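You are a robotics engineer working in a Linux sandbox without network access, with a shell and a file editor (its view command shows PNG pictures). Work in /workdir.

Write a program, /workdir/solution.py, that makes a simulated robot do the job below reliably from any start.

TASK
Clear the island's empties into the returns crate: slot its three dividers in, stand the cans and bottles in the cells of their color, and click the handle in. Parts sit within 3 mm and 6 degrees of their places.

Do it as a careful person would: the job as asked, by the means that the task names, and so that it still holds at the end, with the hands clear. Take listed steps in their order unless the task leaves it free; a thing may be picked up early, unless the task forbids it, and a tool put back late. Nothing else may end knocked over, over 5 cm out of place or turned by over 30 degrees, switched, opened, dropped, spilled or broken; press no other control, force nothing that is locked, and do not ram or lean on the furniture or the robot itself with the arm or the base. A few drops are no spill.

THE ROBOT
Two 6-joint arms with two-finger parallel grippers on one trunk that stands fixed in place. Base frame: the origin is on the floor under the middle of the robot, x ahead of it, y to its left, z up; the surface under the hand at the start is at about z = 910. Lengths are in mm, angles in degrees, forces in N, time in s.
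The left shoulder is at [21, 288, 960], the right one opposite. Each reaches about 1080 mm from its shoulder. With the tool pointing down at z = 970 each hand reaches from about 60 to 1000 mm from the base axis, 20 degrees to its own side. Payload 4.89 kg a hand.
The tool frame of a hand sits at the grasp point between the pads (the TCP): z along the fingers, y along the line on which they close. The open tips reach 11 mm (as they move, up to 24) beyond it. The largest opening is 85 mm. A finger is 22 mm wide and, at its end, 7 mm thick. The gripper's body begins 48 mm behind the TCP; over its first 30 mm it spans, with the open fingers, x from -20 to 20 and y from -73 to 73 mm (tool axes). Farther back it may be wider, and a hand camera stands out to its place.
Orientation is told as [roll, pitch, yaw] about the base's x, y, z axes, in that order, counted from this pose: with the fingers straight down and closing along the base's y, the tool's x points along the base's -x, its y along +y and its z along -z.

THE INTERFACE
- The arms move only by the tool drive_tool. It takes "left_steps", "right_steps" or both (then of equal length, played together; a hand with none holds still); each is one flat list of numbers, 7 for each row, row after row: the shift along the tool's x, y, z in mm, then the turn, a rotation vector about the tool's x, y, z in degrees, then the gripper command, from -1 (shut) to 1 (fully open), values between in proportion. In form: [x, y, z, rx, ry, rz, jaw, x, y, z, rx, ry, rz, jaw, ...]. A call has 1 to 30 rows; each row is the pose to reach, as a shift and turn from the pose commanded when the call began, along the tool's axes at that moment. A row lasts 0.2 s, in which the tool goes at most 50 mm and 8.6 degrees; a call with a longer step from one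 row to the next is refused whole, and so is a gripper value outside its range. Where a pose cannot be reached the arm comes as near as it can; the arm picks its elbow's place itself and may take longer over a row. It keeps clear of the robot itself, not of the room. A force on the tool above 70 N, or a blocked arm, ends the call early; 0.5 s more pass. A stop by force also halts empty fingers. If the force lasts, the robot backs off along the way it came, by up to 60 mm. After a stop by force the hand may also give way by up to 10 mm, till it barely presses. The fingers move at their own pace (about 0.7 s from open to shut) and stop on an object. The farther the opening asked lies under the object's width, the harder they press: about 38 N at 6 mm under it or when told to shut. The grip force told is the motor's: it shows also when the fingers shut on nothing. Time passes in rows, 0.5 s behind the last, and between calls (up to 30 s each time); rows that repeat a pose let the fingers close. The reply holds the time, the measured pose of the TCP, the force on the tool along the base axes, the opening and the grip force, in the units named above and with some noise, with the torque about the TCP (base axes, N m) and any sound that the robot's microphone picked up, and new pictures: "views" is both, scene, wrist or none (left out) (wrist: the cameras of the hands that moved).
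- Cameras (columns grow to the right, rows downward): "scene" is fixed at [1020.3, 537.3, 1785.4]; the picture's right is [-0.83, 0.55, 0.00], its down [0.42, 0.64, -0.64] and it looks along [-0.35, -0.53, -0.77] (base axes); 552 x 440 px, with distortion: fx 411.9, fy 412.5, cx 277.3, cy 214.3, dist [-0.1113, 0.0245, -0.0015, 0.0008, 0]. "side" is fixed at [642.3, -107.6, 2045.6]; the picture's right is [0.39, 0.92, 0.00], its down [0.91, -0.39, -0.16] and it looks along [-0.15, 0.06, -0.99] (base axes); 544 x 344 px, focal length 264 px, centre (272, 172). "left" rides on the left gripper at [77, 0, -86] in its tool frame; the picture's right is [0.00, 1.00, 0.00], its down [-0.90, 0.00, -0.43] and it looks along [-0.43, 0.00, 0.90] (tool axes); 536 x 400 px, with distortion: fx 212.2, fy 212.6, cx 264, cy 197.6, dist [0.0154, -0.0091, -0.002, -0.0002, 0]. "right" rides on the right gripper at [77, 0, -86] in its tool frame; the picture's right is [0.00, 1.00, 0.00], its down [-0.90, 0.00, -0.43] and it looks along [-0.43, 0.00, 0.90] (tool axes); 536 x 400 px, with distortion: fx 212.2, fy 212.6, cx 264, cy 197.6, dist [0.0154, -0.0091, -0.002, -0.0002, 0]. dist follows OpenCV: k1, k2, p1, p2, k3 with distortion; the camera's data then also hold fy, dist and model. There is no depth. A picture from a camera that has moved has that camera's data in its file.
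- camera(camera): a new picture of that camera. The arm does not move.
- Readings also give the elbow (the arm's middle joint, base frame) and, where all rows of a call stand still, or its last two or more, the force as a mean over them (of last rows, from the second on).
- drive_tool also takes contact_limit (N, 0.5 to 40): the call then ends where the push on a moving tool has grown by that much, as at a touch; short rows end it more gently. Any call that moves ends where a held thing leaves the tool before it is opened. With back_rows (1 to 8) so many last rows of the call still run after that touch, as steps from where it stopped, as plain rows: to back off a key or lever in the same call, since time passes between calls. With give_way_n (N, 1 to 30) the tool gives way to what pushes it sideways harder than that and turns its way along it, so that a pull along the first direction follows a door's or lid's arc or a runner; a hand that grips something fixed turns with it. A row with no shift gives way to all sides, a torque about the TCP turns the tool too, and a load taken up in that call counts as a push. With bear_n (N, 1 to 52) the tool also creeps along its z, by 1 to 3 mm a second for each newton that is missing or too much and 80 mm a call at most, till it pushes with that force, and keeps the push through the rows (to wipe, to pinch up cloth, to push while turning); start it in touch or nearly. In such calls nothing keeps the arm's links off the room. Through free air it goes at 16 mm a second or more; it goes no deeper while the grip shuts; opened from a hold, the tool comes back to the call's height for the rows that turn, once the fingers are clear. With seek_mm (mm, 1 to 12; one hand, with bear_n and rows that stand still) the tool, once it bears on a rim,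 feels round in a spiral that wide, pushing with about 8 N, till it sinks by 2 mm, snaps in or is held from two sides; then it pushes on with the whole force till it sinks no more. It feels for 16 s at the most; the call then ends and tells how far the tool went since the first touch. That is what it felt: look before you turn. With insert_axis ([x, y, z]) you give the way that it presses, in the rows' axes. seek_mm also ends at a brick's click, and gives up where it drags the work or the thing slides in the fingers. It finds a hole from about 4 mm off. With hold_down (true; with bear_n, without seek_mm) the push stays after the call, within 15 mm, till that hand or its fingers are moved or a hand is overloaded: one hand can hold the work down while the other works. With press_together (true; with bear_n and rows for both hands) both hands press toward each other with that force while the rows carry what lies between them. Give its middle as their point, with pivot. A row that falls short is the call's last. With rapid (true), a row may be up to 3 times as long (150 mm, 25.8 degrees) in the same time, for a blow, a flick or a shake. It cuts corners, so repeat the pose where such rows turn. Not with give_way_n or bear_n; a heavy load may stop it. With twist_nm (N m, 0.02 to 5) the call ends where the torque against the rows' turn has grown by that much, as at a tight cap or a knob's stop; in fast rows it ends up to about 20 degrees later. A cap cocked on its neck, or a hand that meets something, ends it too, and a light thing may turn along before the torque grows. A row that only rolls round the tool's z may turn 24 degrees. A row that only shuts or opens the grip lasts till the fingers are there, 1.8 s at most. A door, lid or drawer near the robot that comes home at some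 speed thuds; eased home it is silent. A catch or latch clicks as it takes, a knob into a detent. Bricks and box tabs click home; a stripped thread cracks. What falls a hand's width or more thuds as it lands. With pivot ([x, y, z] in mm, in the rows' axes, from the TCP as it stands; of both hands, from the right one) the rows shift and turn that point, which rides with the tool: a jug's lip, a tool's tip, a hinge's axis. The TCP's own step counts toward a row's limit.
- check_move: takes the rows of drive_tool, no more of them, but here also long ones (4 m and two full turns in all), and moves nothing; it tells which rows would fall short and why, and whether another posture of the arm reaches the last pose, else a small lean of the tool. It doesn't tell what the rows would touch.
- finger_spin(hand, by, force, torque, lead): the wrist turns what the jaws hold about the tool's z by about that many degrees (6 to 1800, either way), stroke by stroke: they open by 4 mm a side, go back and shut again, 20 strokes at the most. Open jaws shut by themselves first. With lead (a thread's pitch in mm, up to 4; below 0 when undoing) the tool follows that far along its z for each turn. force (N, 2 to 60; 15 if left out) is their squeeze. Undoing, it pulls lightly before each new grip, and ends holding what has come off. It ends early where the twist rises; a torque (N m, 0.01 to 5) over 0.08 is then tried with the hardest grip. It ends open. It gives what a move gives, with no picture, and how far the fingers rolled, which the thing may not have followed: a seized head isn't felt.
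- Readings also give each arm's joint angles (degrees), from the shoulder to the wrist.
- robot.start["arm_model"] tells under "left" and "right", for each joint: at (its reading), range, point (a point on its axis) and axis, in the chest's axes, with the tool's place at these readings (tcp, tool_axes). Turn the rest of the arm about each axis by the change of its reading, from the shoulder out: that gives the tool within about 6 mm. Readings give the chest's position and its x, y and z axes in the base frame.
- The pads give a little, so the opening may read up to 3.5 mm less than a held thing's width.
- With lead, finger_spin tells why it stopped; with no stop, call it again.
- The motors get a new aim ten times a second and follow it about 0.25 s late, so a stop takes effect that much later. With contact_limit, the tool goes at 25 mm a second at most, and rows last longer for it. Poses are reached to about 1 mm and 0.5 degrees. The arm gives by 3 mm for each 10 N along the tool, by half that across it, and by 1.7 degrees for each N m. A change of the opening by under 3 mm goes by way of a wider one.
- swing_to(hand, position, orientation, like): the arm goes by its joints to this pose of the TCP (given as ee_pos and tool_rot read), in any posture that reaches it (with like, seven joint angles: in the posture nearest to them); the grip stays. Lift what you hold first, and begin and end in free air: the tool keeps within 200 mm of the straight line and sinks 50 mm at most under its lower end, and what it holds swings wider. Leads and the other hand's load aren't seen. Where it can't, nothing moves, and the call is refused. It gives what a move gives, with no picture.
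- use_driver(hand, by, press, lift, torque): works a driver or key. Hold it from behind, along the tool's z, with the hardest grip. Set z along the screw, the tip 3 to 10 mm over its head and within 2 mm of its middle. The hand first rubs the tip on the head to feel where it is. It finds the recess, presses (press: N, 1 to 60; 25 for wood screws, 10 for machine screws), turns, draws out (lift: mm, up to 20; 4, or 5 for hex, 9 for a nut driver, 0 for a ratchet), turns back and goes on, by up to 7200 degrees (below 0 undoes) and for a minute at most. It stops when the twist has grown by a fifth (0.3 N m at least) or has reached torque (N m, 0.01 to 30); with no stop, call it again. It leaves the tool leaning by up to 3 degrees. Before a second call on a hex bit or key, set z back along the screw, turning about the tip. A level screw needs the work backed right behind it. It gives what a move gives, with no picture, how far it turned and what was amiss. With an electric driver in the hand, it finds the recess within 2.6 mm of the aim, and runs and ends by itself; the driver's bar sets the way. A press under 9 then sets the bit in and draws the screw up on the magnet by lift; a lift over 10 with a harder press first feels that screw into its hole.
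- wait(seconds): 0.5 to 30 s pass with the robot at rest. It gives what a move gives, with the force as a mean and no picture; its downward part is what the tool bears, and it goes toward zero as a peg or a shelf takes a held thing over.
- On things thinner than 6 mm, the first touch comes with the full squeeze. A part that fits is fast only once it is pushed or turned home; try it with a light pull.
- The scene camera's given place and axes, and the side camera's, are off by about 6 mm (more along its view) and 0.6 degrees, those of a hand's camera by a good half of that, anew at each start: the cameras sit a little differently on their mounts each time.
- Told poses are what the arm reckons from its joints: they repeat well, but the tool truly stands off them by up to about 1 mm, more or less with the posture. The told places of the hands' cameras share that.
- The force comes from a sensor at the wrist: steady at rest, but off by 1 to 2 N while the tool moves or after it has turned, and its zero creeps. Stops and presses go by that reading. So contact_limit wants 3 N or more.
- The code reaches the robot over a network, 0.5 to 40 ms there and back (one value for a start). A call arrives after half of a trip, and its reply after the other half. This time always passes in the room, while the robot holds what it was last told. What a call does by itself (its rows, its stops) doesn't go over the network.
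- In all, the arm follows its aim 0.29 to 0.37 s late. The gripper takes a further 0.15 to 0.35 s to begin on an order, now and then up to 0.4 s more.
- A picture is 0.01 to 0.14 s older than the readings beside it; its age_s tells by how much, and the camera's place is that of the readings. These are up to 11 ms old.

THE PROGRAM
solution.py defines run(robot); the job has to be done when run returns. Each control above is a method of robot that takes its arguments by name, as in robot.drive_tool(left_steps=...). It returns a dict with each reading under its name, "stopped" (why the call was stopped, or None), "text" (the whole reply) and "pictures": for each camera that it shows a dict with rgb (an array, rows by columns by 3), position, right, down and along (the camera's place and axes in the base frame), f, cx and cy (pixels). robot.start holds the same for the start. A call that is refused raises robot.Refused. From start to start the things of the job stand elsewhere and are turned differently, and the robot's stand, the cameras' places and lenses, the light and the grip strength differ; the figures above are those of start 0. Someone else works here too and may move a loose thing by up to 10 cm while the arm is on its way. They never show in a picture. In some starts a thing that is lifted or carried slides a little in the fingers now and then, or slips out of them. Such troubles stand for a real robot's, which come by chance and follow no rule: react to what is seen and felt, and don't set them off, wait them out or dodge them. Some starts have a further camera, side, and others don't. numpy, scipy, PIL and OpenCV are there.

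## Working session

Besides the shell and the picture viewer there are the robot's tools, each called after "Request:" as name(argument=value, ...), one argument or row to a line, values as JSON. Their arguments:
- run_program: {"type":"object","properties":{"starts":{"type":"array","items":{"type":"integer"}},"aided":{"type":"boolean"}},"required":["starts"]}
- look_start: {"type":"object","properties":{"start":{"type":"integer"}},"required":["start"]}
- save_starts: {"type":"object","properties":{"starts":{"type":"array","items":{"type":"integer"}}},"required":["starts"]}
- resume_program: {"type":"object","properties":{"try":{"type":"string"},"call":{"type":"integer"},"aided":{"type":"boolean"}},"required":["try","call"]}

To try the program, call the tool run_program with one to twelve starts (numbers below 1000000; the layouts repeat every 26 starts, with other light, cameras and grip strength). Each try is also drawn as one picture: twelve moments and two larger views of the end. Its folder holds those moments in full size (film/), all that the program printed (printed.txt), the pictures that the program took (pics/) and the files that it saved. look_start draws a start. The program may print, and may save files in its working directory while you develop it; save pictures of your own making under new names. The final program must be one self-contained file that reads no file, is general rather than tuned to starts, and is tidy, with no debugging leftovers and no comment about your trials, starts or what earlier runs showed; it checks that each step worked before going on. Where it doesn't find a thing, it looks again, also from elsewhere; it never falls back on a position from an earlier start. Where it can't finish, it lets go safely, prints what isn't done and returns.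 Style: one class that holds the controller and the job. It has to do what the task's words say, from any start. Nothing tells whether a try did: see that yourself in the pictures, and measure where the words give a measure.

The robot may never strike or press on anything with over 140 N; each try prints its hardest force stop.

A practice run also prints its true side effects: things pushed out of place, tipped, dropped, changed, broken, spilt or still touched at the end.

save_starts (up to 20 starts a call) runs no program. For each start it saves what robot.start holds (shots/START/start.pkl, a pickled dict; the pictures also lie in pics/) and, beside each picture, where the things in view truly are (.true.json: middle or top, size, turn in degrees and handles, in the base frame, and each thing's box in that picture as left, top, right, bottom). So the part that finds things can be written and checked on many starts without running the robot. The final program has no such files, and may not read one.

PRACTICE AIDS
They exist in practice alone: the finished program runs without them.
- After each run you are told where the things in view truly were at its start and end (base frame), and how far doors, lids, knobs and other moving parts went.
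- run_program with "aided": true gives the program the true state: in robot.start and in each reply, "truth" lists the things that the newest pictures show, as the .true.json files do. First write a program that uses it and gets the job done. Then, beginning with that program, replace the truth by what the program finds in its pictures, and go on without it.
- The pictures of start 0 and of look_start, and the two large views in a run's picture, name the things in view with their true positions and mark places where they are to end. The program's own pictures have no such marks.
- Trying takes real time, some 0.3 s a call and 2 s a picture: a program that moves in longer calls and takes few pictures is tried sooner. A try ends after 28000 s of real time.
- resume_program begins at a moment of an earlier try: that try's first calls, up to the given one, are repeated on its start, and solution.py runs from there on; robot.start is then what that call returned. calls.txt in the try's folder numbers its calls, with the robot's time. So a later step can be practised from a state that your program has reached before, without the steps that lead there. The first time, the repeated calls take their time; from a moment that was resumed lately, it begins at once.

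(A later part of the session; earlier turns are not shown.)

```bash
cd /workdir && sed -n 300,580p src/e_job.py
```

```text
    def take(self, plan):
        """Grips the plan's thing where it is, after a last look at it."""
        hand, thing, grasp = plan.hand, plan.thing, plan.pick.turn @ plan.grip.pose
        self.park(OTHER[hand])
        self.set_jaws(hand, plan.grip.opening)
        self.move(hand, thing.pose @ grasp @ APPROACH)
        if not self.measure(thing, self.snap(hand)):
            raise RuntimeError(f"the {NAMES[thing.kind]} isn't where it was")
        self.seize(hand, thing, plan.grip, thing.pose @ grasp)

    def still_holds(self):
        return self.holds(self.hold.hand, self.hold.thing.kind, self.hold.grip.width)

    def check_hold(self):
        if not self.still_holds():
            raise RuntimeError(f"the {NAMES[self.hold.thing.kind]} has slipped out")

    def gauge(self):
        """Shows the held thing to the other hand's camera, to learn how it has slid in the fingers."""
        hand, thing, views = self.hold.hand, self.hold.thing, []
        self.check_hold()
        shown, lookouts = showing(hand, self.hold.pose)
        self.go_to_first([(hand, shown, None)])
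        self.set_jaws(OTHER[hand], OPEN)
        for goal in lookouts:
            self.move(OTHER[hand], goal)
            views.append(self.snap(OTHER[hand]))
        slid = make_thing(thing.kind, thing.pose)
        if search(slid, views, [], self.hold.grip.play) > 0.75 * SURE:
            thing.pose, self.hold.pose = slid.pose, inverse(self.tool(hand)) @ slid.pose

    def hand_over(self, onward):
        """Passes the held thing to the other hand, which takes it with one of the onward grips."""
        self.gauge()
        hold, taker = self.hold, OTHER[self.hold.hand]
        meeting = plan_meeting(hold.hand, hold.pose, onward, without(self.things, hold.thing))
        if not meeting:
            raise RuntimeError(f"the {NAMES[hold.thing.kind]} can't be passed on")
        self.go_to_first([(hold.hand, meeting.tool, None)])
        target = hold.thing.pose @ meeting.turn @ meeting.grip.pose
        self.set_jaws(taker, meeting.grip.opening)
        self.move(taker, target @ FAR_BACK)
        self.seize(taker, hold.thing, meeting.grip, target)
        self.withdraw(hold.hand, hold.grip.opening, FAR_BACK)

    def line_up(self, goal):
        """Brings the held thing over its goal, by sight; gives the thing's poses on the way in."""
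        hand, thing, surveyed = self.hold.hand, self.hold.thing, False
        grip = Record(pose=inverse(self.hold.pose), width=self.hold.grip.width)
        for _ in range(4):
            options = place_options(hand, thing.kind, grip, goal, without(self.things, thing))
            for option in options:
                option.cost += min(sum(apart(self.tool(hand), option.tools[0])) / 4, 8)
            place = self.go_to_first((hand, o.tools[0], o) for o in cheapest(options)[:4])
            self.check_hold()
            if goal.seat is not None:
                if not self.check_crate([self.snap(hand)]) and not surveyed:
                    self.locate_crate(self.overview([OTHER[hand]]))
                    surveyed = True
                goal.pose = self.crate.pose @ seats(thing.kind)[goal.seat]
            way = goal.pose @ place.way
            if sum(apart(self.tool(hand), way[0] @ grip.pose)) < 8:
                return way
        raise RuntimeError(f"the {NAMES[thing.kind]} doesn't come into line")

    def ease_to(self, hand, goal):
        """Feels the held thing on, joggling it where it catches; tells whether it came close."""
        for swing in (2, -3):
            if self.feel_to(hand, goal) <= 12:
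                return True
            pressed = line(self.aim[hand], goal, 1)[0]
            self.drive(hand, [pressed @ pose((0, swing * k, 0)) for k in (0.5, 1, 1, 0, -1, -1, -0.5, 0)])
        return self.feel_to(hand, goal) <= 12

    def put(self, goal):
        """Brings the held thing to its goal, feels it in and lets go."""
        hand, thing, mute = self.hold.hand, self.hold.thing, 0
        clicks = thing.kind == "handle" and goal.seat is not None
        for sidestep in sidesteps(thing.kind):
            tools = list(self.line_up(goal) @ sidestep @ inverse(self.hold.pose))
            self.settle(hand, tools[0])
            passed = list(takewhile(partial(self.ease_to, hand), tools[1:]))
            if len(passed) == len(tools) - 1:
                if not clicks or self.click_in(hand):
                    self.release()
                    thing.pose, thing.fallen = goal.pose, False
                    return
                mute += 1
            self.drive(hand, chain([self.aim[hand]] + tools[:-1][len(passed)::-1], 8))
            if mute == 3:
                self.turn_over()
                break
            self.gauge()
        raise RuntimeError(f"the {NAMES[thing.kind]} doesn't go in")

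    def turn_over(self):
        """Has the other hand lay the held handle down on its other face: only one way up clicks."""
        hold = self.hold
        for spot in free_spots(hold.thing, self.things):
            if onward := onward_grips(OTHER[hold.hand], hold.thing, spot, self.things):
                hold.pose, hold.home = hold.pose @ OVER, hold.home @ OVER
                self.hand_over(onward)
                self.put(spot)
                return

    def click_in(self, hand):
        """Presses the handle into its forks; tells whether it then holds against a light pull."""
        self.drive(hand, line(self.aim[hand], shifted(self.aim[hand], -7 * UP), 1.0), contact_limit=16)
        seated, forces = self.tool(hand), []
        for rise in (0.5, 2.5, 0.5):
            self.drive(hand, [shifted(seated, rise * UP)] * 3)
            forces.append(self.readings[hand + "_ft_force"][2])
        return forces[1] < min(forces[0] - 2.5, -2)

    def check_seated(self, thing, hand, seat):
        """Looks whether the thing sits in its seat, in doubt twice, and if so counts it as done."""
        play, creep = ((8, 8, 0, 0, 0, 0), 2) if thing.kind in ROUND else ((0, 14, 16, 0, 6, 6), 0)
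        views = []
        for allowed in (2.3, 2.6 + 0.4 * thing.seatings):
            in_view = thing.kind in ROUND and not views
            views.append(self.snap(hand) if in_view else self.look_at(thing, [hand], 250, 35, views))
            self.check_crate(views)
            thing.pose = home = self.crate.pose @ seats(thing.kind)[seat]
            seen = track(thing, views, self.things, play, creep) > 0.75 * SURE
            if seen and misplacement(thing, home) < allowed:
                thing.seat = seat
                return
        thing.seatings, thing.fallen = thing.seatings + 1, thing.kind in SLIM
        if not seen:
            raise RuntimeError(f"the {NAMES[thing.kind]} doesn't show in its seat")

    def carry(self, plan):
        """Takes the plan's thing to its goal."""
        self.take(plan)
        self.drive(plan.hand, line(self.aim[plan.hand], shifted(self.aim[plan.hand], plan.pick.lift), 8))
        self.check_hold()
        if plan.onward:
            self.hand_over(plan.onward)
        hand = self.hold.hand
        self.put(plan.goal)
        if plan.goal.seat is not None:
            self.check_seated(plan.thing, hand, plan.goal.seat)

    def draw(self, drag):
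        """Takes the crate by a wall and draws it along its lane."""
        self.take(drag)
        self.hold.pose = inverse(drag.pick.turn @ drag.grip.pose)
        self.drive(drag.hand, chain([self.aim[drag.hand]] + drag.way, 8))
        self.hold = None
        self.withdraw(drag.hand, drag.grip.opening)
        self.inspect(self.crate, drag.hand)

    def let_go(self):
        """Sets down what a hand still holds: where it came from, or else on a free spot."""
        hold = self.hold
        if hold and self.still_holds():
            frames = [hold.home] + [spot.pose @ turn for spot in free_spots(hold.thing, self.things)
                                    for turn in turns_of(hold.thing.kind)]
            goal = self.go_to_first((hold.hand, shifted(tool, LIFT * UP), tool)
                                    for tool in frames @ inverse(hold.pose))
            self.settle(hold.hand, self.aim[hold.hand])
            self.feel_to(hold.hand, goal)
            self.release()
        elif hold:  # it has fallen, and is somewhere below
            hold.thing.pose[2, 3], hold.thing.fallen = TABLE + FOOT[hold.thing.kind], True
            self.hold = None
            self.set_jaws(hold.hand, hold.grip.opening)

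    def recover(self, stuck=()):
        """Empties the hands and takes stock anew, with a second go if that meets trouble too."""
        try:
            self.let_go()
            self.look_again(stuck)
        except RuntimeError as trouble:
            print(f"Looking once more: {trouble}.")
            self.let_go()
            self.look_again()

    def attempt(self, plan):
        """Carries out the plan, or first has a close look at its thing; recovers from trouble."""
        self.tries[plan.thing.kind] += 1
        if self.tries[plan.thing.kind] > MOST_TRIES:
            raise RuntimeError(f"too many tries with the {NAMES[plan.thing.kind]} have failed")
        try:
            if plan.thing is self.crate:
                self.draw(plan)
            elif any(view.camera.name == plan.hand for view in plan.thing.views):
                self.carry(plan)
            else:
                self.inspect(plan.thing, plan.hand)
        except RuntimeError as trouble:
            print(f"Looking again: {trouble}.")
            self.recover()

    # ---- the steps in their order

    def waiting(self, kinds):
        return [thing for thing in self.of_kind(*kinds) if thing.seat is None]

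    def undone(self, kinds):
        return [NAMES[kind] for kind in kinds if self.missing(kind) or self.waiting([kind])]

    def bring_crate_near(self):
        """Draws the crate over the island if it stands too far off to be packed."""
        while drag := plan_drag(self.crate, self.things):
            while hindering := [thing for thing in self.waiting(LOOSE) if hinders(thing, drag)]:
                plan = plan_clearing(drag, hindering, self.things)
                if not plan:
                    return
                self.attempt(plan)
            self.attempt(drag)

    def next_plan(self, waiting):
        """The next carry: straight to a seat, else by way of a free spot, else clearing the way.

        Of two seats the more awkward one is served first, while there is room for a slanted hand.
        """
        for thing in waiting:
            for goal in open_goals(thing.kind, self.crate.pose, self.things):
                plan = misplacement(thing, goal.pose) < 30 and plan_carry(thing, goal, self.things)
                if plan:
                    return plan
        stuck = []
        for kind in dict.fromkeys(t.kind for t in waiting):
            alike = [t for t in waiting if t.kind == kind]
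            choices = [(cheapest(plan_carry(thing, goal, self.things) for thing in alike), goal)
                       for goal in open_goals(kind, self.crate.pose, self.things)]
            plans, goal = max(choices, key=lambda c: c[0][0].cost if c[0] else np.inf)
            if kind in LOOSE and not (plans and plans[0].cost < 36):
                plans = cheapest(plans + [plan_detour(t, t, goal, self.things) for t in alike])
            if kind in SLIM and not plans:
                plans = cheapest(plan_handover(t, goal, self.things) for t in alike)
            if plans:
                return plans[0]
            stuck += [(thing, goal) for thing in alike]
        for (thing, goal), other in product(stuck, self.waiting(LOOSE)):
            if other is not thing and plan_carry(thing, goal, without(self.things, other)):
                if plan := plan_detour(other, thing, goal, self.things):
                    return plan
        return best_of(plan_making_room(thing, self.things) for thing in waiting)

    def complete(self, kinds):
        """Seats all things of these kinds."""
        for _ in range(3):
            while plan := self.next_plan(self.waiting(kinds)):
                self.attempt(plan)
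            if not self.undone(kinds):
                return
            self.recover(("crate", *kinds))
            self.bring_crate_near()
        raise RuntimeError(f"a {self.undone(kinds)[0]} isn't to be found or to be reached")

    def work(self):
        self.discover()
        self.bring_crate_near()
        for kinds in STAGES:
            self.complete(kinds)

    def run(self):
        """Does the job, takes the hands clear and tells what is left undone."""
        for step in (self.work, self.let_go, *(partial(self.park, hand) for hand in HANDS)):
            try:
                step()
            except (RuntimeError, self.robot.Refused) as trouble:
                print(f"Stopped: {trouble}.")
        undone = self.undone(sum(STAGES, ()))
        print(f"Not done: {', '.join(undone)}." if undone else "The crate is packed.")


def run(robot):
    CratePacker(robot).run()
```

```bash
cd /workdir && cat exp5.py exp6.py cut.py m7.py fake4.py dv.py; ls runs | tail -30; ls eps | wc -l
```

```text
import pickle,time,traceback
np.set_printoptions(suppress=True,precision=1,linewidth=200)
KIND={'returns crate':'crate','long divider':'long','short divider':'short','handle bar':'handle','empty water bottle':'bottle','soda can':'can','slotted block':'block'}
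_mv=make_view
def make_view(camera,picture,tools,gap):
    v=_mv(camera,picture,tools,gap); v.picture=picture; return v
class X(CratePacker):
    pics=[]; tag='survey'; cur=None; truth=[]
    def say(s,*a): print(f"t{s.readings['t']:.0f}",*a)
    def drive(s,h,poses,**k):
        st=super().drive(h,poses,**k); r=s.readings
        if st or r.get('heard') or 'leant' in r['text'] or 'out of reach' in r['text']:
            s.say(f"   {h[0]} {s.tag} EVENT",st and ('touch' if 'as much as was asked' in st else st[:90]),r.get('heard'),'LEANT'*('leant' in r['text']),'REACH'*('out of reach' in r['text']),'err',s.tool(h)[:3,3]-poses[-1][:3,3],'at',s.tool(h)[:3,3],'F',r[h+'_ft_force'],'gap',r[h+'_finger_gap'],r[h+'_finger_force'])
        return st
    def snap(s,c):
        v=super().snap(c); p=dict(v.picture); s.truth=s.readings.get('truth') or []
        p.update(cam=c,truth=s.truth,tag=s.tag,now={k:x for k,x in s.readings.items() if k not in('pictures','truth','text')},mount=v.camera.mount,
            cur=s.cur and ([i for i,t in enumerate(s.things) if t is s.cur]+[None])[0],hold=s.hold and s.hold.pose,world=[(t.kind,t.pose.copy(),t.seat) for t in s.things])
        s.pics.append(p); v.n=len(s.pics)-1; return v
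    def off(s,th):
        C=[t for t in s.truth if KIND.get(t['name'])==('can' if th.kind in CANS else th.kind)]
        if not C: return ''
        t=min(C,key=lambda t:norm(t['centre']-th.pose[:3,3])); c=np.array(t['centre'])
        if th.kind in('crate','block'): c[2]=910
        new=yawed(t['yaw'] if th.kind not in ROUND else yaw_of(th.pose),c)
        d=inverse(th.pose)@new; bad=norm(d[:3,3])>3.2 or abs(t['tilt']-lean_of(th.pose))>2.5
        return f"{th.kind} off {d[:3,3]} {wrap(yaw_of(new)-yaw_of(th.pose),180):.1f} tilt {t['tilt']}/{lean_of(th.pose):.0f}"+' !!!!'*bool(bad)
    def score(s,th,v): return '%.2f #%d'%(edge_scores(th,[v],without(s.things,*UNSEEN),th.pose[None])[0],v.n)
    def calibrate(s,h,V):
        s.tag='cal'; s.cur=s.crate; r=super().calibrate(h,V); m=s.cameras[h].mount; s.say('cal',h,m[:3,3],turn_of(m),s.off(s.crate),[s.score(s.crate,v) for v in r]); return r
    def take_stock(s,V,*a):
        super().take_stock(V,*a); s.say('stock',' '.join('%s(%d,%d)'%(t.kind[:3],*t.pose[:2,3]) for t in s.things))
        s.pics[-1]['clutter']=np.float16(s.things[-1].solids[0].distances)
    def look_again(s,*a): s.tag='again'; s.say('AGAIN',*a); super().look_again(*a)
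    def hunt(s,k,V):
        s.tag='hunt'; n=len(s.things); r=super().hunt(k,V); th=s.things[-1]
        s.say('HUNT',k,len(r),len(s.things)>n and (s.off(th),th.pose[:3,3],[s.score(th,v) for v in th.views])); return r
    def measure(s,th,v):
        b=th.pose; ok=super().measure(th,v); s.say('  ',s.tag,ok,s.score(th,v),'moved %.1f'%apart(b,th.pose)[0],s.off(th)); return ok
    def inspect(s,t,h): s.tag='inspect'; s.cur=t; super().inspect(t,h)
    def take(s,p):
        s.say('TAKE',p.thing.kind,p.hand,'tilt',round(np.degrees(np.arcsin(p.grip.pose[0,2]))),'x %.0f'%p.grip.pose[0,3],'cant',p.grip.cant,'cost %.0f'%p.cost,'seat',hasattr(p,'goal') and p.goal.seat,'cpu %.0f'%time.process_time()); s.tag='near'; s.cur=p.thing; super().take(p); s.tag='hover'
    def close_on(s,h,k,w):
        ok=super().close_on(h,k,w); s.tag='shut'; s.say('   grip',s.gap(h),s.readings[h+'_finger_force'],ok); return ok
    def gauge(s):
        s.tag='gauge'; b=s.hold.pose; super().gauge(); d=inverse(b)@s.hold.pose; s.say('   GAUGE',d[:3,3],turn_of(d),s.off(s.hold.thing),'#%d'%(len(s.pics)-1)); s.tag='hover'
    def check_crate(s,V):
        b=s.crate.pose; ok=super().check_crate(V); s.say('   crate',ok,s.score(s.crate,V[-1]),'moved %.1f'%apart(b,s.crate.pose)[0],s.off(s.crate),s.off(s.hold.thing) if s.hold else ''); return ok
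    def click_in(s,h):
        s.tag='click'; ok=super().click_in(h); s.say('   click',ok,s.readings[h+'_ft_force']); return ok
    def check_seated(s,t,h,g):
        s.tag='done'
        try: super().check_seated(t,h,g)
        finally: s.say('   DONE',t.seat,'mis %.1f'%misplacement(t,s.crate.pose@seats(t.kind)[g]),s.off(t))
def final(x,robot):
    T=robot.camera(camera='scene')['truth']; c=[t for t in T if t['name']=='returns crate'][0]; best=None
    for a in np.arange(-.5,.51,.1):
        F=yawed(c['yaw']+a,(*c['centre'][:2],910)); R=[]
        for t in T:
            k=KIND.get(t['name'])
            if k and k not in('crate','block'): R.append((k[:3],min(norm(apply(F,q[:3,3])-t['centre']) for kk in (CANS if k=='can' else [k]) for q in seats(kk))))
        e=sum(min(r,5)**2 for k,r in R)
        if not best or e<best[0]: best=(e,R)
    print('FINAL',len(best[1]),' '.join('%s%.1f'%r for r in best[1]))
def run(robot):
    x=X(robot)
    try: x.run()
    except Exception as e: print('EXC',traceback.format_exc())
    finally:
        if x.truth: final(x,robot)
        pickle.dump(x.pics,open('pics.pkl','wb')); print('END t',x.readings['t'],'cpu %.0f'%time.process_time(),'\n'*3000)
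# practice only: lets things fall on purpose, to test the recovery
class Y(X):
    def __init__(s,r):
        super().__init__(r); s.rng=np.random.default_rng(int(r.start['pictures']['left']['rgb'].sum())); s.todo=list(DROPS(s.rng)); s.left=None
    def take(s,p):
        super().take(p); s.left=None
        if p.thing.kind in s.todo and not p.thing.fallen: s.todo.remove(p.thing.kind); s.left=s.rng.uniform(0,.9)
    def drive(s,h,P,**k):
        if s.left is not None and s.hold and len(P)>8:
            n=1+int(s.left*(len(P)-6)); s.left=None; super().drive(h,P[:n],**k); o=s.opening[h]; s.say('DROP',s.hold.thing.kind,s.hold.thing.pose[:3,3])
            s.opening[h]=min(85,s.hold.grip.width+8); super().drive(h,P[n:n+6]); s.set_jaws(h,o); return 'dropped'
        return super().drive(h,P,**k)
    def look_again(s,*a):
        s.n=getattr(s,'n',0)+1
        if s.n>6: raise KeyError('enough')
        super().look_again(*a)
X=Y
# cut the big pickles of run 013 into look_again episodes
import pickle,glob,os,numpy as np,sys
os.makedirs('eps',exist_ok=True)
for d in sorted(glob.glob('runs/%s_start*'%sys.argv[1])):
    P=pickle.load(open(d+'/pics.pkl','rb')); n=0; i=0; surv=[p for p in P if p['tag']=='survey']; seen=set()
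    while i<len(P):
        if P[i]['tag']=='again' and P[i]['cam']=='scene':
            j=i+1
            while j<len(P) and P[j]['tag'] in('again','hunt') and P[j]['cam']!='scene': j+=1
            T={}
            for p in P[i:j]:
                for t in p['truth']: T[(t['name'],tuple(np.round(np.array(t['centre'])/8)))]=t
            key=(tuple(sorted(T)),tuple(np.round([p for p in P[i:j] if p['cam']=='left'][1]['now']['left_ee_pos'],-1)))
            if key not in seen and any(p['tag']=='hunt' for p in P[i:j]):
                seen.add(key); pickle.dump(surv+P[i:j],open('eps/%s_%s_%03d.pkl'%(sys.argv[1],d.split('start')[1],i),'wb')); n+=1
            i=j
        else: i+=1
    print(d,len(P),n)
# save worlds with the fallen things fitted
from dv import *
for n in sys.argv[2:][int(sys.argv[1])::2]:
    A,H=load3('eps/013_%s.pkl'%n); W=wld(H[0]); o=''
    for k,t in lost(A,W):
        if k=='can': k='green'
        C=[S.yawed(t['yaw']+y,t['centre'])@S.pose(turn=r) for y in ((0,90) if k in S.ROUND else (0,)) for a in(t['tilt'],-t['tilt']) for r in((a,0,0),(0,a,0))]
        g=S.best_of(S.fit_loosely(k,T,A,W) for T in C); g.pose[:3,3]=t['centre']
        if t['tilt']%90==0: g.pose=S.levelled(k,g.pose)
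        if k=='handle' and S.lean_of(g.pose)>100: g.pose=g.pose@S.pose(turn=(180,0,0))
        W.append(g); o+=' %s %.2f'%(k,g.cost)
    W.append(S.find_clutter(A+H,W)); pickle.dump([(t.kind,t.pose,t.solids,t.seat) for t in W],open('v/w_%s.pkl'%n,'wb')); print(n,o)
from fake import *
for n in sys.argv[2:][int(sys.argv[1])::2]:
    t0=time.time(); f=G(int(n) if n.isdigit() else n); S.print=lambda *a:f.log.append(a[0]); f.run()
    print(n,' '.join(f.log[1:]),'cpu %.0fs'%(time.time()-t0),flush=True)
# dev: load recorded pictures as views
import types,glob,pickle,sys,os,time
import numpy as np,cv2
from mont import mont
np.set_printoptions(suppress=True,precision=2,linewidth=220)
S=types.ModuleType('S'); exec(compile(''.join(open(f).read() for f in sorted(glob.glob('src/[a-e]*.py'))),'all.py','exec'),S.__dict__)
open('all.py','w').write(''.join(open(f).read() for f in sorted(glob.glob('src/[a-e]*.py'))))
RUNS=[d for d in sorted(glob.glob('runs/00[89]_*')) if os.path.getsize(d+'/pics.pkl')>12e6]
KIND={'returns crate':'crate','long divider':'long','short divider':'short','handle bar':'handle','empty water bottle':'bottle','soda can':'can','slotted block':'block'}
def toolof(P,h):
    T=S.pose(P[h+'_ee_pos']); T[:3,:3]=S.Rotation.from_euler('xyz',P[h+'_tool_rot'],degrees=True).as_matrix(); return T@S.DOWN
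def gaps(p): return {h:min(85,max(0,p['now'][h+'_finger_gap'])) for h in S.HANDS}
def load(d,keep=lambda p:True):
    P=pickle.load(open(d+'/pics.pkl','rb')); C={}; V=[]
    for i,p in enumerate(P):
        if not(keep(p) or p['tag']=='survey'): continue
        c=C.setdefault(p['cam'],S.Record(name=p['cam'],mount=np.eye(4),white=None))
        v=S.make_view(c,p,{h:toolof(p['now'],h) for h in S.HANDS},gaps(p)); v.p=p; v.tag=p['tag']; v.i=i; V.append(v)
    for c in C.values(): c.white=S.island_colour([v for v in V if v.camera is c and v.tag=='survey'])
    return V
def truth0(V):
    "things at the start"
    T=max((v.p['truth'] for v in V[:12]),key=len); W=[]; n=0
    for t in T:
        k=KIND.get(t['name']); c=np.array(t['centre'])
        if k=='can': k='red' if n<2 else 'green'; n+=1
        if k=='crate': c[2]=910
        if k and k!='block': W.append(S.make_thing(k,S.yawed(t['yaw'],c)))
        if k=='long': W.append(S.make_thing('block',W[-1].pose@S.pose((0,-46,-39))))
        if t['name']=='apple': W.append(S.make_thing('apple',S.pose(c),[S.drum(39,-34,34)]))
        if t['name']=='chip bag': W.append(S.make_thing('bag',S.yawed(-14,c),[S.box((0,0,0),(85,110,40))]))
    return W
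def show(v,g=.7): return (255*(v.rgb/255)**g).astype('u1')
def calib(V,W):
    c=W[0]; p00=c.pose; U=[v for v in V if v.tag=='cal']; t=[t for t in U[0].p['truth'] if t['name']=='returns crate'][0]
    p0=S.yawed(t['yaw'],(*t['centre'][:2],910)); same=S.apart(p0,p00)[0]<2
    for h in S.HANDS:
        c.pose=p0; U=[v for v in V[4:] if v.camera.name==h and (v.tag=='cal' or same and v.tag=='survey')]
        S.refine(c,U,W,(10,10,0,0,0,4),[U[0].camera],(8,6,4,3,2,1.5)); U[0].camera.off=c.pose[:3,3]-p0[:3,3]
    c.pose=p0
def world(v,W):
    "the job's world at this picture, and the current thing"
    R=[S.make_thing(k,p) if k in S.SOLIDS else None for k,p,s in v.p['world']]
    for t,(k,p,s) in zip(R,v.p['world']):
        if t: t.seat=s
    return [t for t in R if t and t.kind!='island']+[t for t in W if t.kind in('apple','bag')],R[v.p['cur']]
def vec(T): return np.r_[T[:3,3],S.turn_of(T)]
def over(v,things,W=(),z=3,crop=None,size=None,g=.7):
    im=cv2.resize(show(v,g),None,fx=z,fy=z,interpolation=cv2.INTER_CUBIC); P=[]
    for t in things:
        p=S.project(v,S.apply(t.pose,S.contour(t,v,W)[:,0])); P.append(p)
        for u in ((p+.5)*z-.5).round().astype(int): cv2.circle(im,tuple(map(int,u)),1 if z>1 else 0,(0,255,255),-1)
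    if size:
        p=np.concatenate(P); p=p[(S.sample(v.free,p)==1)] if crop is None else S.project(v,np.array([crop],float)); c=((p.min(0)+p.max(0))/2 if len(p) else np.array([268,200]))*z
        im=cv2.getRectSubPix(im,size,(int(c[0])+.5,int(c[1])+.5))
    return im
def load2(d):
    P=pickle.load(open(d+'/pics.pkl','rb')); C={}; V=[]
    for i,p in enumerate(P):
        c=C.setdefault(p['cam'],S.Record(name=p['cam'],mount=np.eye(4),white=None)); c.mount=p['mount']
        v=S.make_view(c,p,{h:toolof(p['now'],h) for h in S.HANDS},gaps(p)); v.p=p; v.tag=p['tag']; v.i=i; V.append(v)
    for c in C.values(): c.white=S.island_colour([v for v in V if v.camera is c and v.tag=='survey'])
    return V
def crop(v,pt,z=6,size=(640,420),g=.6):
    c=S.project(v,np.array([pt],float))[0]; im=(255*(v.p['rgb']/255)**g).astype('u1')
    M=np.array([[z,0,size[0]/2-z*c[0]],[0,z,size[1]/2-z*c[1]]]); return cv2.warpAffine(im,M,size,flags=cv2.INTER_CUBIC)
def wld(v):
    R=[S.make_thing(k,p) for k,p,s in v.p['world'] if k!='clutter']
    for t,(k,p,s) in zip(R,[w for w in v.p['world'] if w[0]!='clutter']): t.seat=s
    return R
def load3(f):
    P=pickle.load(open(f,'rb')); C={}; V=[]
    for i,p in enumerate(P):
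        c=C.setdefault(p['cam'],S.Record(name=p['cam'],mount=np.eye(4),white=None)); c.mount=p['mount']
        v=S.make_view(c,p,{h:toolof(p['now'],h) for h in S.HANDS},gaps(p)); v.p=p; v.tag=p['tag']; v.i=i; V.append(v)
    for c in C.values(): c.white=S.island_colour([v for v in V if v.camera is c and v.tag=='survey'])
    return [v for v in V if v.tag=='again'],[v for v in V if v.tag=='hunt']
def truths(V):
    T=[]
    for v in V:
        for t in v.p['truth']:
            if not any(u['name']==t['name'] and S.norm(np.array(u['centre'])-t['centre'])<4 for u in T): T.append(t)
    return T
def lost(V,W):
    "true things that the world lacks"
    R=[]
    for t in truths(V):
        k=KIND.get(t['name'])
        if k and k not in('crate','block') and not any((w.kind==k or k=='can' and w.kind in S.CANS) and S.norm(w.pose[:3,3]-t['centre'])<14 for w in W): R.append((k,t))
    return R
014_start48
016_start101
016_start105
016_start107
016_start108
016_start110
016_start111
016_start113
016_start115
017_start200
017_start201
017_start202
018_start123
018_start149
018_start175
018_start201
018_start71
018_start97
019_start175
019_start201
019_start21
019_start6
020_start120
020_start121
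020_start122
020_start124
020_start125
020_start127
020_start128
020_start129
71
```

```bash
cd /workdir && cat src/d_look.py
```

```text
# ----------------------------------------------------------------- finding things by colour

CELL = 5.0
GRID = np.stack(np.meshgrid(np.arange(100, 1300, CELL), np.arange(-700, 1100, CELL), TABLE,
                            indexing="ij"), -1)[:, :, 0]
LEVELS = (8, 35, 65, 95, 125, 155, 190, 230, 270, 310)
RESTS = (("long", (0, 46, 39)), ("short", (0, 11, 39)), ("short", (0, -24, 39)),
         ("handle", (0, -57, 17)))       # where the slotted block can hold what
RACK = SOLIDS["block"] + [box(place, SOLIDS[kind][0].half) for kind, place in RESTS[:3]]


def probes(weight, stuff, levels, places):
    """Where round a thing a stuff has to show (or, with a negative weight, must not)."""
    pairs = list(product(levels, places))
    return [(weight / len(pairs), STUFFS.index(stuff), LEVELS.index(z), place[:2]) for z, place in pairs]


CORE, AROUND = lathe((15, 0))[::9], lathe((50, 0))[::4]
BAR = list(product(range(-125, 126, 25), [0]))
BESIDE = [*product(range(-120, 121, 60), (-22, 22)), *product((-160, -145, 145, 160), [0])]
PATTERNS = {
    "crate": [probe for colour, x in zip(STUFFS, COLUMN.values()) for s in (-1, 1)
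              for probe in probes(1 / 6, colour, [8], CORE + (x, s * PITCH / 2, 0))],
    "block": probes(0.5, "wood", (35, 65), product((-60, 0, 60), (46, 11, -24)))
    + probes(0.3, "wood", (35, 65), product((-105, -90, 90, 105), [46]))
    + probes(0.2, "wood", [8], product((-65, 0, 65), (-58, 58)))
    + probes(-0.4, "wood", (35, 65), product((-100, 100), (-40, -24, 0)))
    + probes(-0.4, "wood", [65], product((-100, -50, 0, 50, 100), (-50, 70))),
    "bottle": probes(1, "clear", LEVELS[1:6], CORE) + probes(-0.7, "clear", (125, 155), AROUND),
    "handle": probes(0.5, "brown", [8], BAR) + probes(-0.6, "top", [8], BAR)
    + probes(-0.5, "brown", [8], BESIDE) + probes(0.5, "top", [8], BESIDE),
    **{colour: probes(0.8, colour, (35, 65), CORE) + probes(-0.5, colour, [65], AROUND)
       + probes(-1, "top", (8, 65, 95, 125), 1.5 * CORE)
       for colour in ("red", "green")},
}


def scan(views, things, levels=LEVELS, measure=stuffs):
    """For each stuff, level and place, the share of the views that show that stuff there.

    A view doesn't count where it shows the robot, one of the things, or the room beyond the island.
    """
    total, count = 0.0, 0.2
    for view in views:
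        known = [apply(t.pose, skin(s)) for t in things if t.kind in SKIN for s in t.solids]
        counts = view.free * blot(view, known)
        for island in (t for t in things if t.kind == "island"):
            top = island.solids[0].half * np.mgrid[0.03:1.98:30j, 0.01:2:90j, 0:1].reshape(3, -1).T
            counts *= 1 - blot(view, [apply(island.pose, top)])
        counts = cv2.erode(counts, np.ones((5, 5)))
        pixels = project(view, GRID + np.multiply.outer(levels, UP)[:, None, None])
        total += sample(measure(view) * counts[..., None], pixels)
        count += sample(counts, pixels)
    return Record(shares=np.moveaxis(total, -1, 0) / count, count=count)


def find_island(views):
    """The island, by the near and the right edge of its top."""
    top = scan(views, [], [0]).shares[STUFFS.index("top"), 0] > 0.5
    ahead, left = ((share > 0.6 * share.max()).argmax() for share in (top.mean(1), top.mean(0)))
    return make_thing("island", pose(GRID[ahead, left] - (CELL, CELL, 0)))


def likely_poses(kind, found, count):
    """The poses at which the colours of a scan are most like those of such a thing."""
    headings = [0] if kind in ROUND else range(0, 180 if kind == "handle" else 360, 4)
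    scores = np.zeros((len(headings), *GRID.shape[:2]), np.float32)
    for score, heading in zip(scores, headings):
        for weight, stuff, level, place in PATTERNS[kind]:
            cells = np.round(yawed(heading)[:2, :2] @ place / CELL).astype(int)
            score += weight * np.roll(found.shares[stuff, level], -cells, (0, 1))
    best, poses = scores.max(0), []
    while len(poses) < count and best.max() > 0.12:
        i, j = np.unravel_index(best.argmax(), best.shape)
        poses.append(yawed(headings[scores[:, i, j].argmax()], GRID[i, j] + FOOT[kind] * UP))
        best[norm(GRID - GRID[i, j]) < 50] = 0
    return poses


def upright_poses(kind, found, things, count):
    """Where such a thing may stand: by the colours of a scan, and in the slotted block."""
    rests = [block.pose @ pose(place) @ pose((x, 0, 0)) for block in things if block.kind == "block"
             for held, place in RESTS if held == kind for x in (0, -30, 30)]
    return rests + (likely_poses(kind, found, count) if kind in PATTERNS else [])


def find_clutter(views, things):
    """Whatever stands on the island besides the things.

    Hardly a view shows the island's top through it, and on its surface the views agree in colour.
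    """
    def measure(view):
        tones = tones_of(view).clip(-2.5, 0.2)
        return np.float32(np.dstack([tones, norm(tones) ** 2, stuffs(view)[..., STUFFS.index("top")]]))

    levels = np.arange(15, 316, 15)
    found = scan(views, things, levels, measure)
    *tones, square, top = found.shares * found.count / np.maximum(found.count - 0.2, 0.1)
    filled = ndimage.uniform_filter(np.float32((top < 0.2) & (found.count > 1.5)), (1, 5, 5)) > 0.5
    hull = levels[filled[1:].sum(0)] * filled[1:].any(0)
    discord = (square - np.square(tones).sum(0)) * found.count / np.maximum(found.count - 1.2, 0.5)
    discord = np.moveaxis(ndimage.uniform_filter(discord, (1, 7, 7)), 0, -1) + 9 * (levels > hull[..., None])
    surface = (levels * (discord < 1.3 * discord.min(-1, keepdims=True) + 0.05)).max(-1)
    heights = (hull > 0) * (np.maximum(surface, hull / 2) + 12)
    for level in range(5, 70, 15):
        heights[clearances(GRID + level * UP, 0.0, [t for t in things if t.kind in SKIN]) < 12] = 0
    heights = heights[::2, ::2]
    if sum(t.kind in ROUND for t in things) == 2 * len(ROUND):  # narrow peaks are gleams or shadows
        disc = cv2.getStructuringElement(cv2.MORPH_ELLIPSE, (5, 5))
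        heights = np.minimum(heights, 1.25 * ndimage.grey_opening(heights, footprint=disc))
    return make_thing("clutter", pose(GRID[0, 0]), [relief(heights)])


def best_views(thing, views):
    """The few views that show the most of the thing."""
    def size(view):
        seen = sample(view.free, project(view, apply(thing.pose, SKIN[thing.kind]))).mean()
        return seen ** 2 * view.focal[0] / max(apart(view.told, thing.pose)[0], 400)

    return sorted(views, key=size, reverse=True)[:4]


def confirm(kind, frames, views, things, count):
    """Of things of this kind near these poses, the best few whose edges really show."""
    tried = [make_thing(kind, frame, RACK if kind == "block" else None) for frame in frames]
    scores = [search(thing, best_views(thing, views), things, PLAY[kind]) for thing in tried]
    found = []
    for k in np.argsort(scores)[::-1]:
        others = [t for t in things + found if t.kind in SKIN and t.kind != "block"]
        if scores[k] > SURE and clearances(tried[k].pose[None, :3, 3], 0.0, others)[0] > 5:
            found.append(make_thing(kind, tried[k].pose))
    return found[:count]


def unexplained(view, things):
    """The view with the edges of these things blanked out."""
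    free = view.free.copy()
    for thing in (t for t in things if t.kind in SKIN):
        for pixel in project(view, apply(thing.pose, contour(thing, view, [])[:, 0])):
            cv2.circle(free, pixel.round().astype(int), 1, 0, 2)
    return Record(**{**vars(view), "free": free})


def filling(kind, frames, shares):
    """For each pose of such a thing, how fully it lies within stuff of its colour."""
    points = SOLIDS[kind][0].half * list(product((-0.8, -0.4, 0.15, 0.4, 0.8), [0], (-0.6, 0, 0.6)))
    places = points @ frames[:, :3, :3].transpose(0, 2, 1) + frames[:, None, :3, 3] - GRID[0, 0]
    x, y, z = places.T
    return ndimage.map_coordinates(shares, (z / 10, x / CELL, y / CELL), order=1).clip(0, 0.7).mean(0) / 0.7


def tossed(kind, shares, random, count):
    """Random poses of a fallen thing where there is stuff of its colour, many of them level."""
    odds = shares.max(0).ravel().astype(float).clip(0, 0.7) ** 4 + 1e-9
    frames = np.tile(np.eye(4), (count, 1, 1))
    angles = random.normal(0, (22, 10, 0), (count, 3)) * random.uniform(-1, 1.4, (count, 1)).clip(0)
    angles[:, 0] += random.choice((0, 90) if kind in SLIM else (90,), count)
    angles[:, 2] = random.uniform(0, 360, count)
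    frames[:, :3, :3] = Rotation.from_euler("xyz", angles, degrees=True).as_matrix()
    frames[:, :3, 3] = random.choice(GRID.reshape(-1, 3), count, p=odds / odds.sum())
    frames[:, 2, 3] += np.abs(frames[:, 2, :3]) @ SOLIDS[kind][0].half
    frames[:, 2, 3] += random.normal(0, 25, count).clip(0)
    return frames[np.argsort(filling(kind, frames, shares))[-count // 8:]]


def possible(kind, frames, things):
    """Those of the poses in which such a thing doesn't cut through one of the things."""
    core = np.maximum(SOLIDS[kind][0].half - 4, 0) * (1, 0, 1)
    for ends in combinations(np.unique(core * CORNERS, axis=0), 2):
        frames = frames[~hidden(*((frames @ [*end, 1])[:, :3] for end in ends), things, -1.5)]
    return frames


def distinct(frames):
    """The poses, but only the first of those that are much alike."""
    marks = np.c_[frames[:, :2, 3] // 16, np.abs(frames[:, 0, 0]) // 0.25]
    return frames[np.sort(np.unique(marks, axis=0, return_index=True)[1])]


def levelled(kind, frame):
    """The nearest pose in which such a thing lies level, on the island's top if that is close."""
    roll, _, yaw = Rotation.from_matrix(frame[:3, :3]).as_euler("xyz", degrees=True)
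    level = yawed(yaw, frame[:3, 3]) @ pose(turn=(roll - wrap(roll, 90), 0, 0))
    drop = level[2, 3] - TABLE - np.abs(level[2, :3]) @ SKIN[kind].max(0)
    return shifted(level, -drop * UP * (drop < 7))


def fit_loosely(kind, frame, views, things):
    """A thing of this kind, fitted freely from this pose; it costs least if it fits well and level."""
    thing = make_thing(kind, frame)
    thing.views, thing.fallen = best_views(thing, views), True
    agreement = refine(thing, thing.views, things, FALLEN_PLAY, reaches=(5, 4, 3, 2, 1.5))
    score = (edge_scores(thing, thing.views, things, thing.pose[None])[0] + agreement) / 2
    thing.cost = 0.04 * ramp(apart(thing.pose, levelled(kind, thing.pose))[1], 2, 8) - score
    return thing


def fit_fallen(guess, views, things):
    """The best fit to a thing that may lie anyhow, from many starts round a guess; None if it is poor."""
    random, kind = np.random.default_rng(0), guess.kind
    spread = (3, 3, 12, 3, 3, 0) if kind in ROUND else (20, 5, 5, 50 if kind == "handle" else 20, 1, 1)
    best, bare = guess, [unexplained(view, things) for view in views]
    for scale, shown in ((1, bare), (1, bare), (0.3, views)):
        frames = [best.pose @ pose(nudge[:3], nudge[3:]) @ flip
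                  for nudge, flip in zip(scale * random.normal(0, spread, (24, 6)), cycle((np.eye(4), OVER)))]
        frames += [best.pose] + [levelled(kind, frame) for frame in frames]
        best = best_of(fit_loosely(kind, frame, shown, things) for frame in frames)
    if kind == "handle":
        best.pose = min(best.pose, best.pose @ OVER, key=lean_of)
        search(best, views, things, (60, 0, 0, 0, 0, 0))
    sunk = apply(best.pose, SKIN[kind])[:, 2].min() < TABLE - 9
    return None if sunk or edge_scores(best, bare, things, best.pose[None])[0] < 1.3 * SURE else best


def breadth(kind, frames, view):
    """How much a view can tell about such a thing in these poses: little if it shows it edge on."""
    sights = unit(frames[:, :3, 3] - eye_of(view)[:3, 3])
    return ramp(np.abs((sights * frames[:, :3, 1]).sum(1)), 0, 0.5) if kind in DIVIDERS else 1.0


def ranked(kind, views, shares, things, frames, blur):
    """The possible ones of these poses, by how well they agree with edges and colours."""
    frames, scores = possible(kind, frames, things), []
    for part in (frames[k:k + 3000] for k in range(0, len(frames), 3000)):
        edges = edge_scores(make_thing(kind, part[0]), views, [], part, blur, partial(breadth, kind, part))
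        scores.extend(edges * filling(kind, part, shares) ** 2)
    return frames[np.argsort(scores)[::-1]]


def evolve(frames, rank):
    """A few good poses, bred from the first of these."""
    random = np.random.default_rng(0)
    for count, spread, blur in ((300, 4, 3), (150, 3, 3), (80, 3, 2), (40, 2, 2), (20, 2, 1), (10, 1, 1)):
        best = distinct(frames)[:count]
        nudges = random.normal(0, spread * np.array([1.5, 1, 1, 1.5, 0.7, 0.7]), (6000 // count - 1, 6))
        frames = rank(np.concatenate([best] + [best @ pose(nudge[:3], nudge[3:]) for nudge in nudges]), blur)
    return distinct(frames)[:4]


def fallen_guesses(kind, views, crate, things):
    """Things of this kind, lying anyhow, where the views hint at one; the likeliest first.

    Lookalikes mustn't crowd it out, so the guesses come from the crate and from places well apart.
    """
    stuff = {"long": "wood", "short": "wood", "handle": "brown", "bottle": "clear"}.get(kind, kind)
    standing = [t for t in things if t.kind in ("island", *ROUND)]
    shares = scan(views, standing, np.arange(0, 121, 10)).shares[STUFFS.index(stuff)]
    bare = [unexplained(view, things) for view in views]
    rank = partial(ranked, kind, bare, shares, things)
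    pool = rank(np.concatenate([tossed(kind, shares, np.random.default_rng(k), 100000) for k in range(10)]), 4)
    searched = over_crate(pool[:, :3, 3], things)
    groups = [evolve(pool[searched], rank)]
    for _ in range(3):
        groups.append(evolve(pool[~searched], rank))
        searched |= (cdist(pool[:, :2, 3], groups[-1][:1, :2, 3]) < 75).any(1)
    groups.append([goal.pose for goal in open_goals(kind, crate.pose, things)])
    groups.append(upright_poses(kind, scan(views, things), things, 3))
    guesses = [best_of(fit_loosely(kind, frame, bare, things) for frame in group) for group in groups]
    return [guess for guess in cheapest(guesses) if guess.cost < -0.6 * SURE]


def fit_mount(views, crate, things):
    """Fits a hand camera's mount, and the crate, to its views; tells whether the best ones all agree."""
    camera, fits = views[0].camera, []
    for x, y in product((0, -6, 6), repeat=2):
        camera.mount, fit = pose((x, y, 0)), make_thing("crate", crate.pose)
        search(fit, best_views(fit, views), without(things, crate), PLAY["crate"])
        refine(fit, views, without(things, crate), PLAY["crate"], [camera], (8, 6, 4, 3, 2, 1.5))
        scores = [edge_scores(fit, [view], without(things, crate), fit.pose[None])[0]
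                  for view in best_views(fit, views)]
        fits.append(Record(cost=-min(scores), pose=fit.pose, mount=camera.mount))
    best = best_of(fits)
    crate.pose, camera.mount = best.pose, best.mount
    return best.cost < -1.3 * SURE


def align(view, crate, things):
    """Corrects the place of a fixed camera by where it shows the crate."""
    shown = make_thing("crate", crate.pose)
    if search(shown, [view], without(things, crate), (24, 24, 0, 0, 0, 2)) > SURE:
        view.camera.mount = inverse(view.told) @ crate.pose @ inverse(shown.pose) @ eye_of(view)
```

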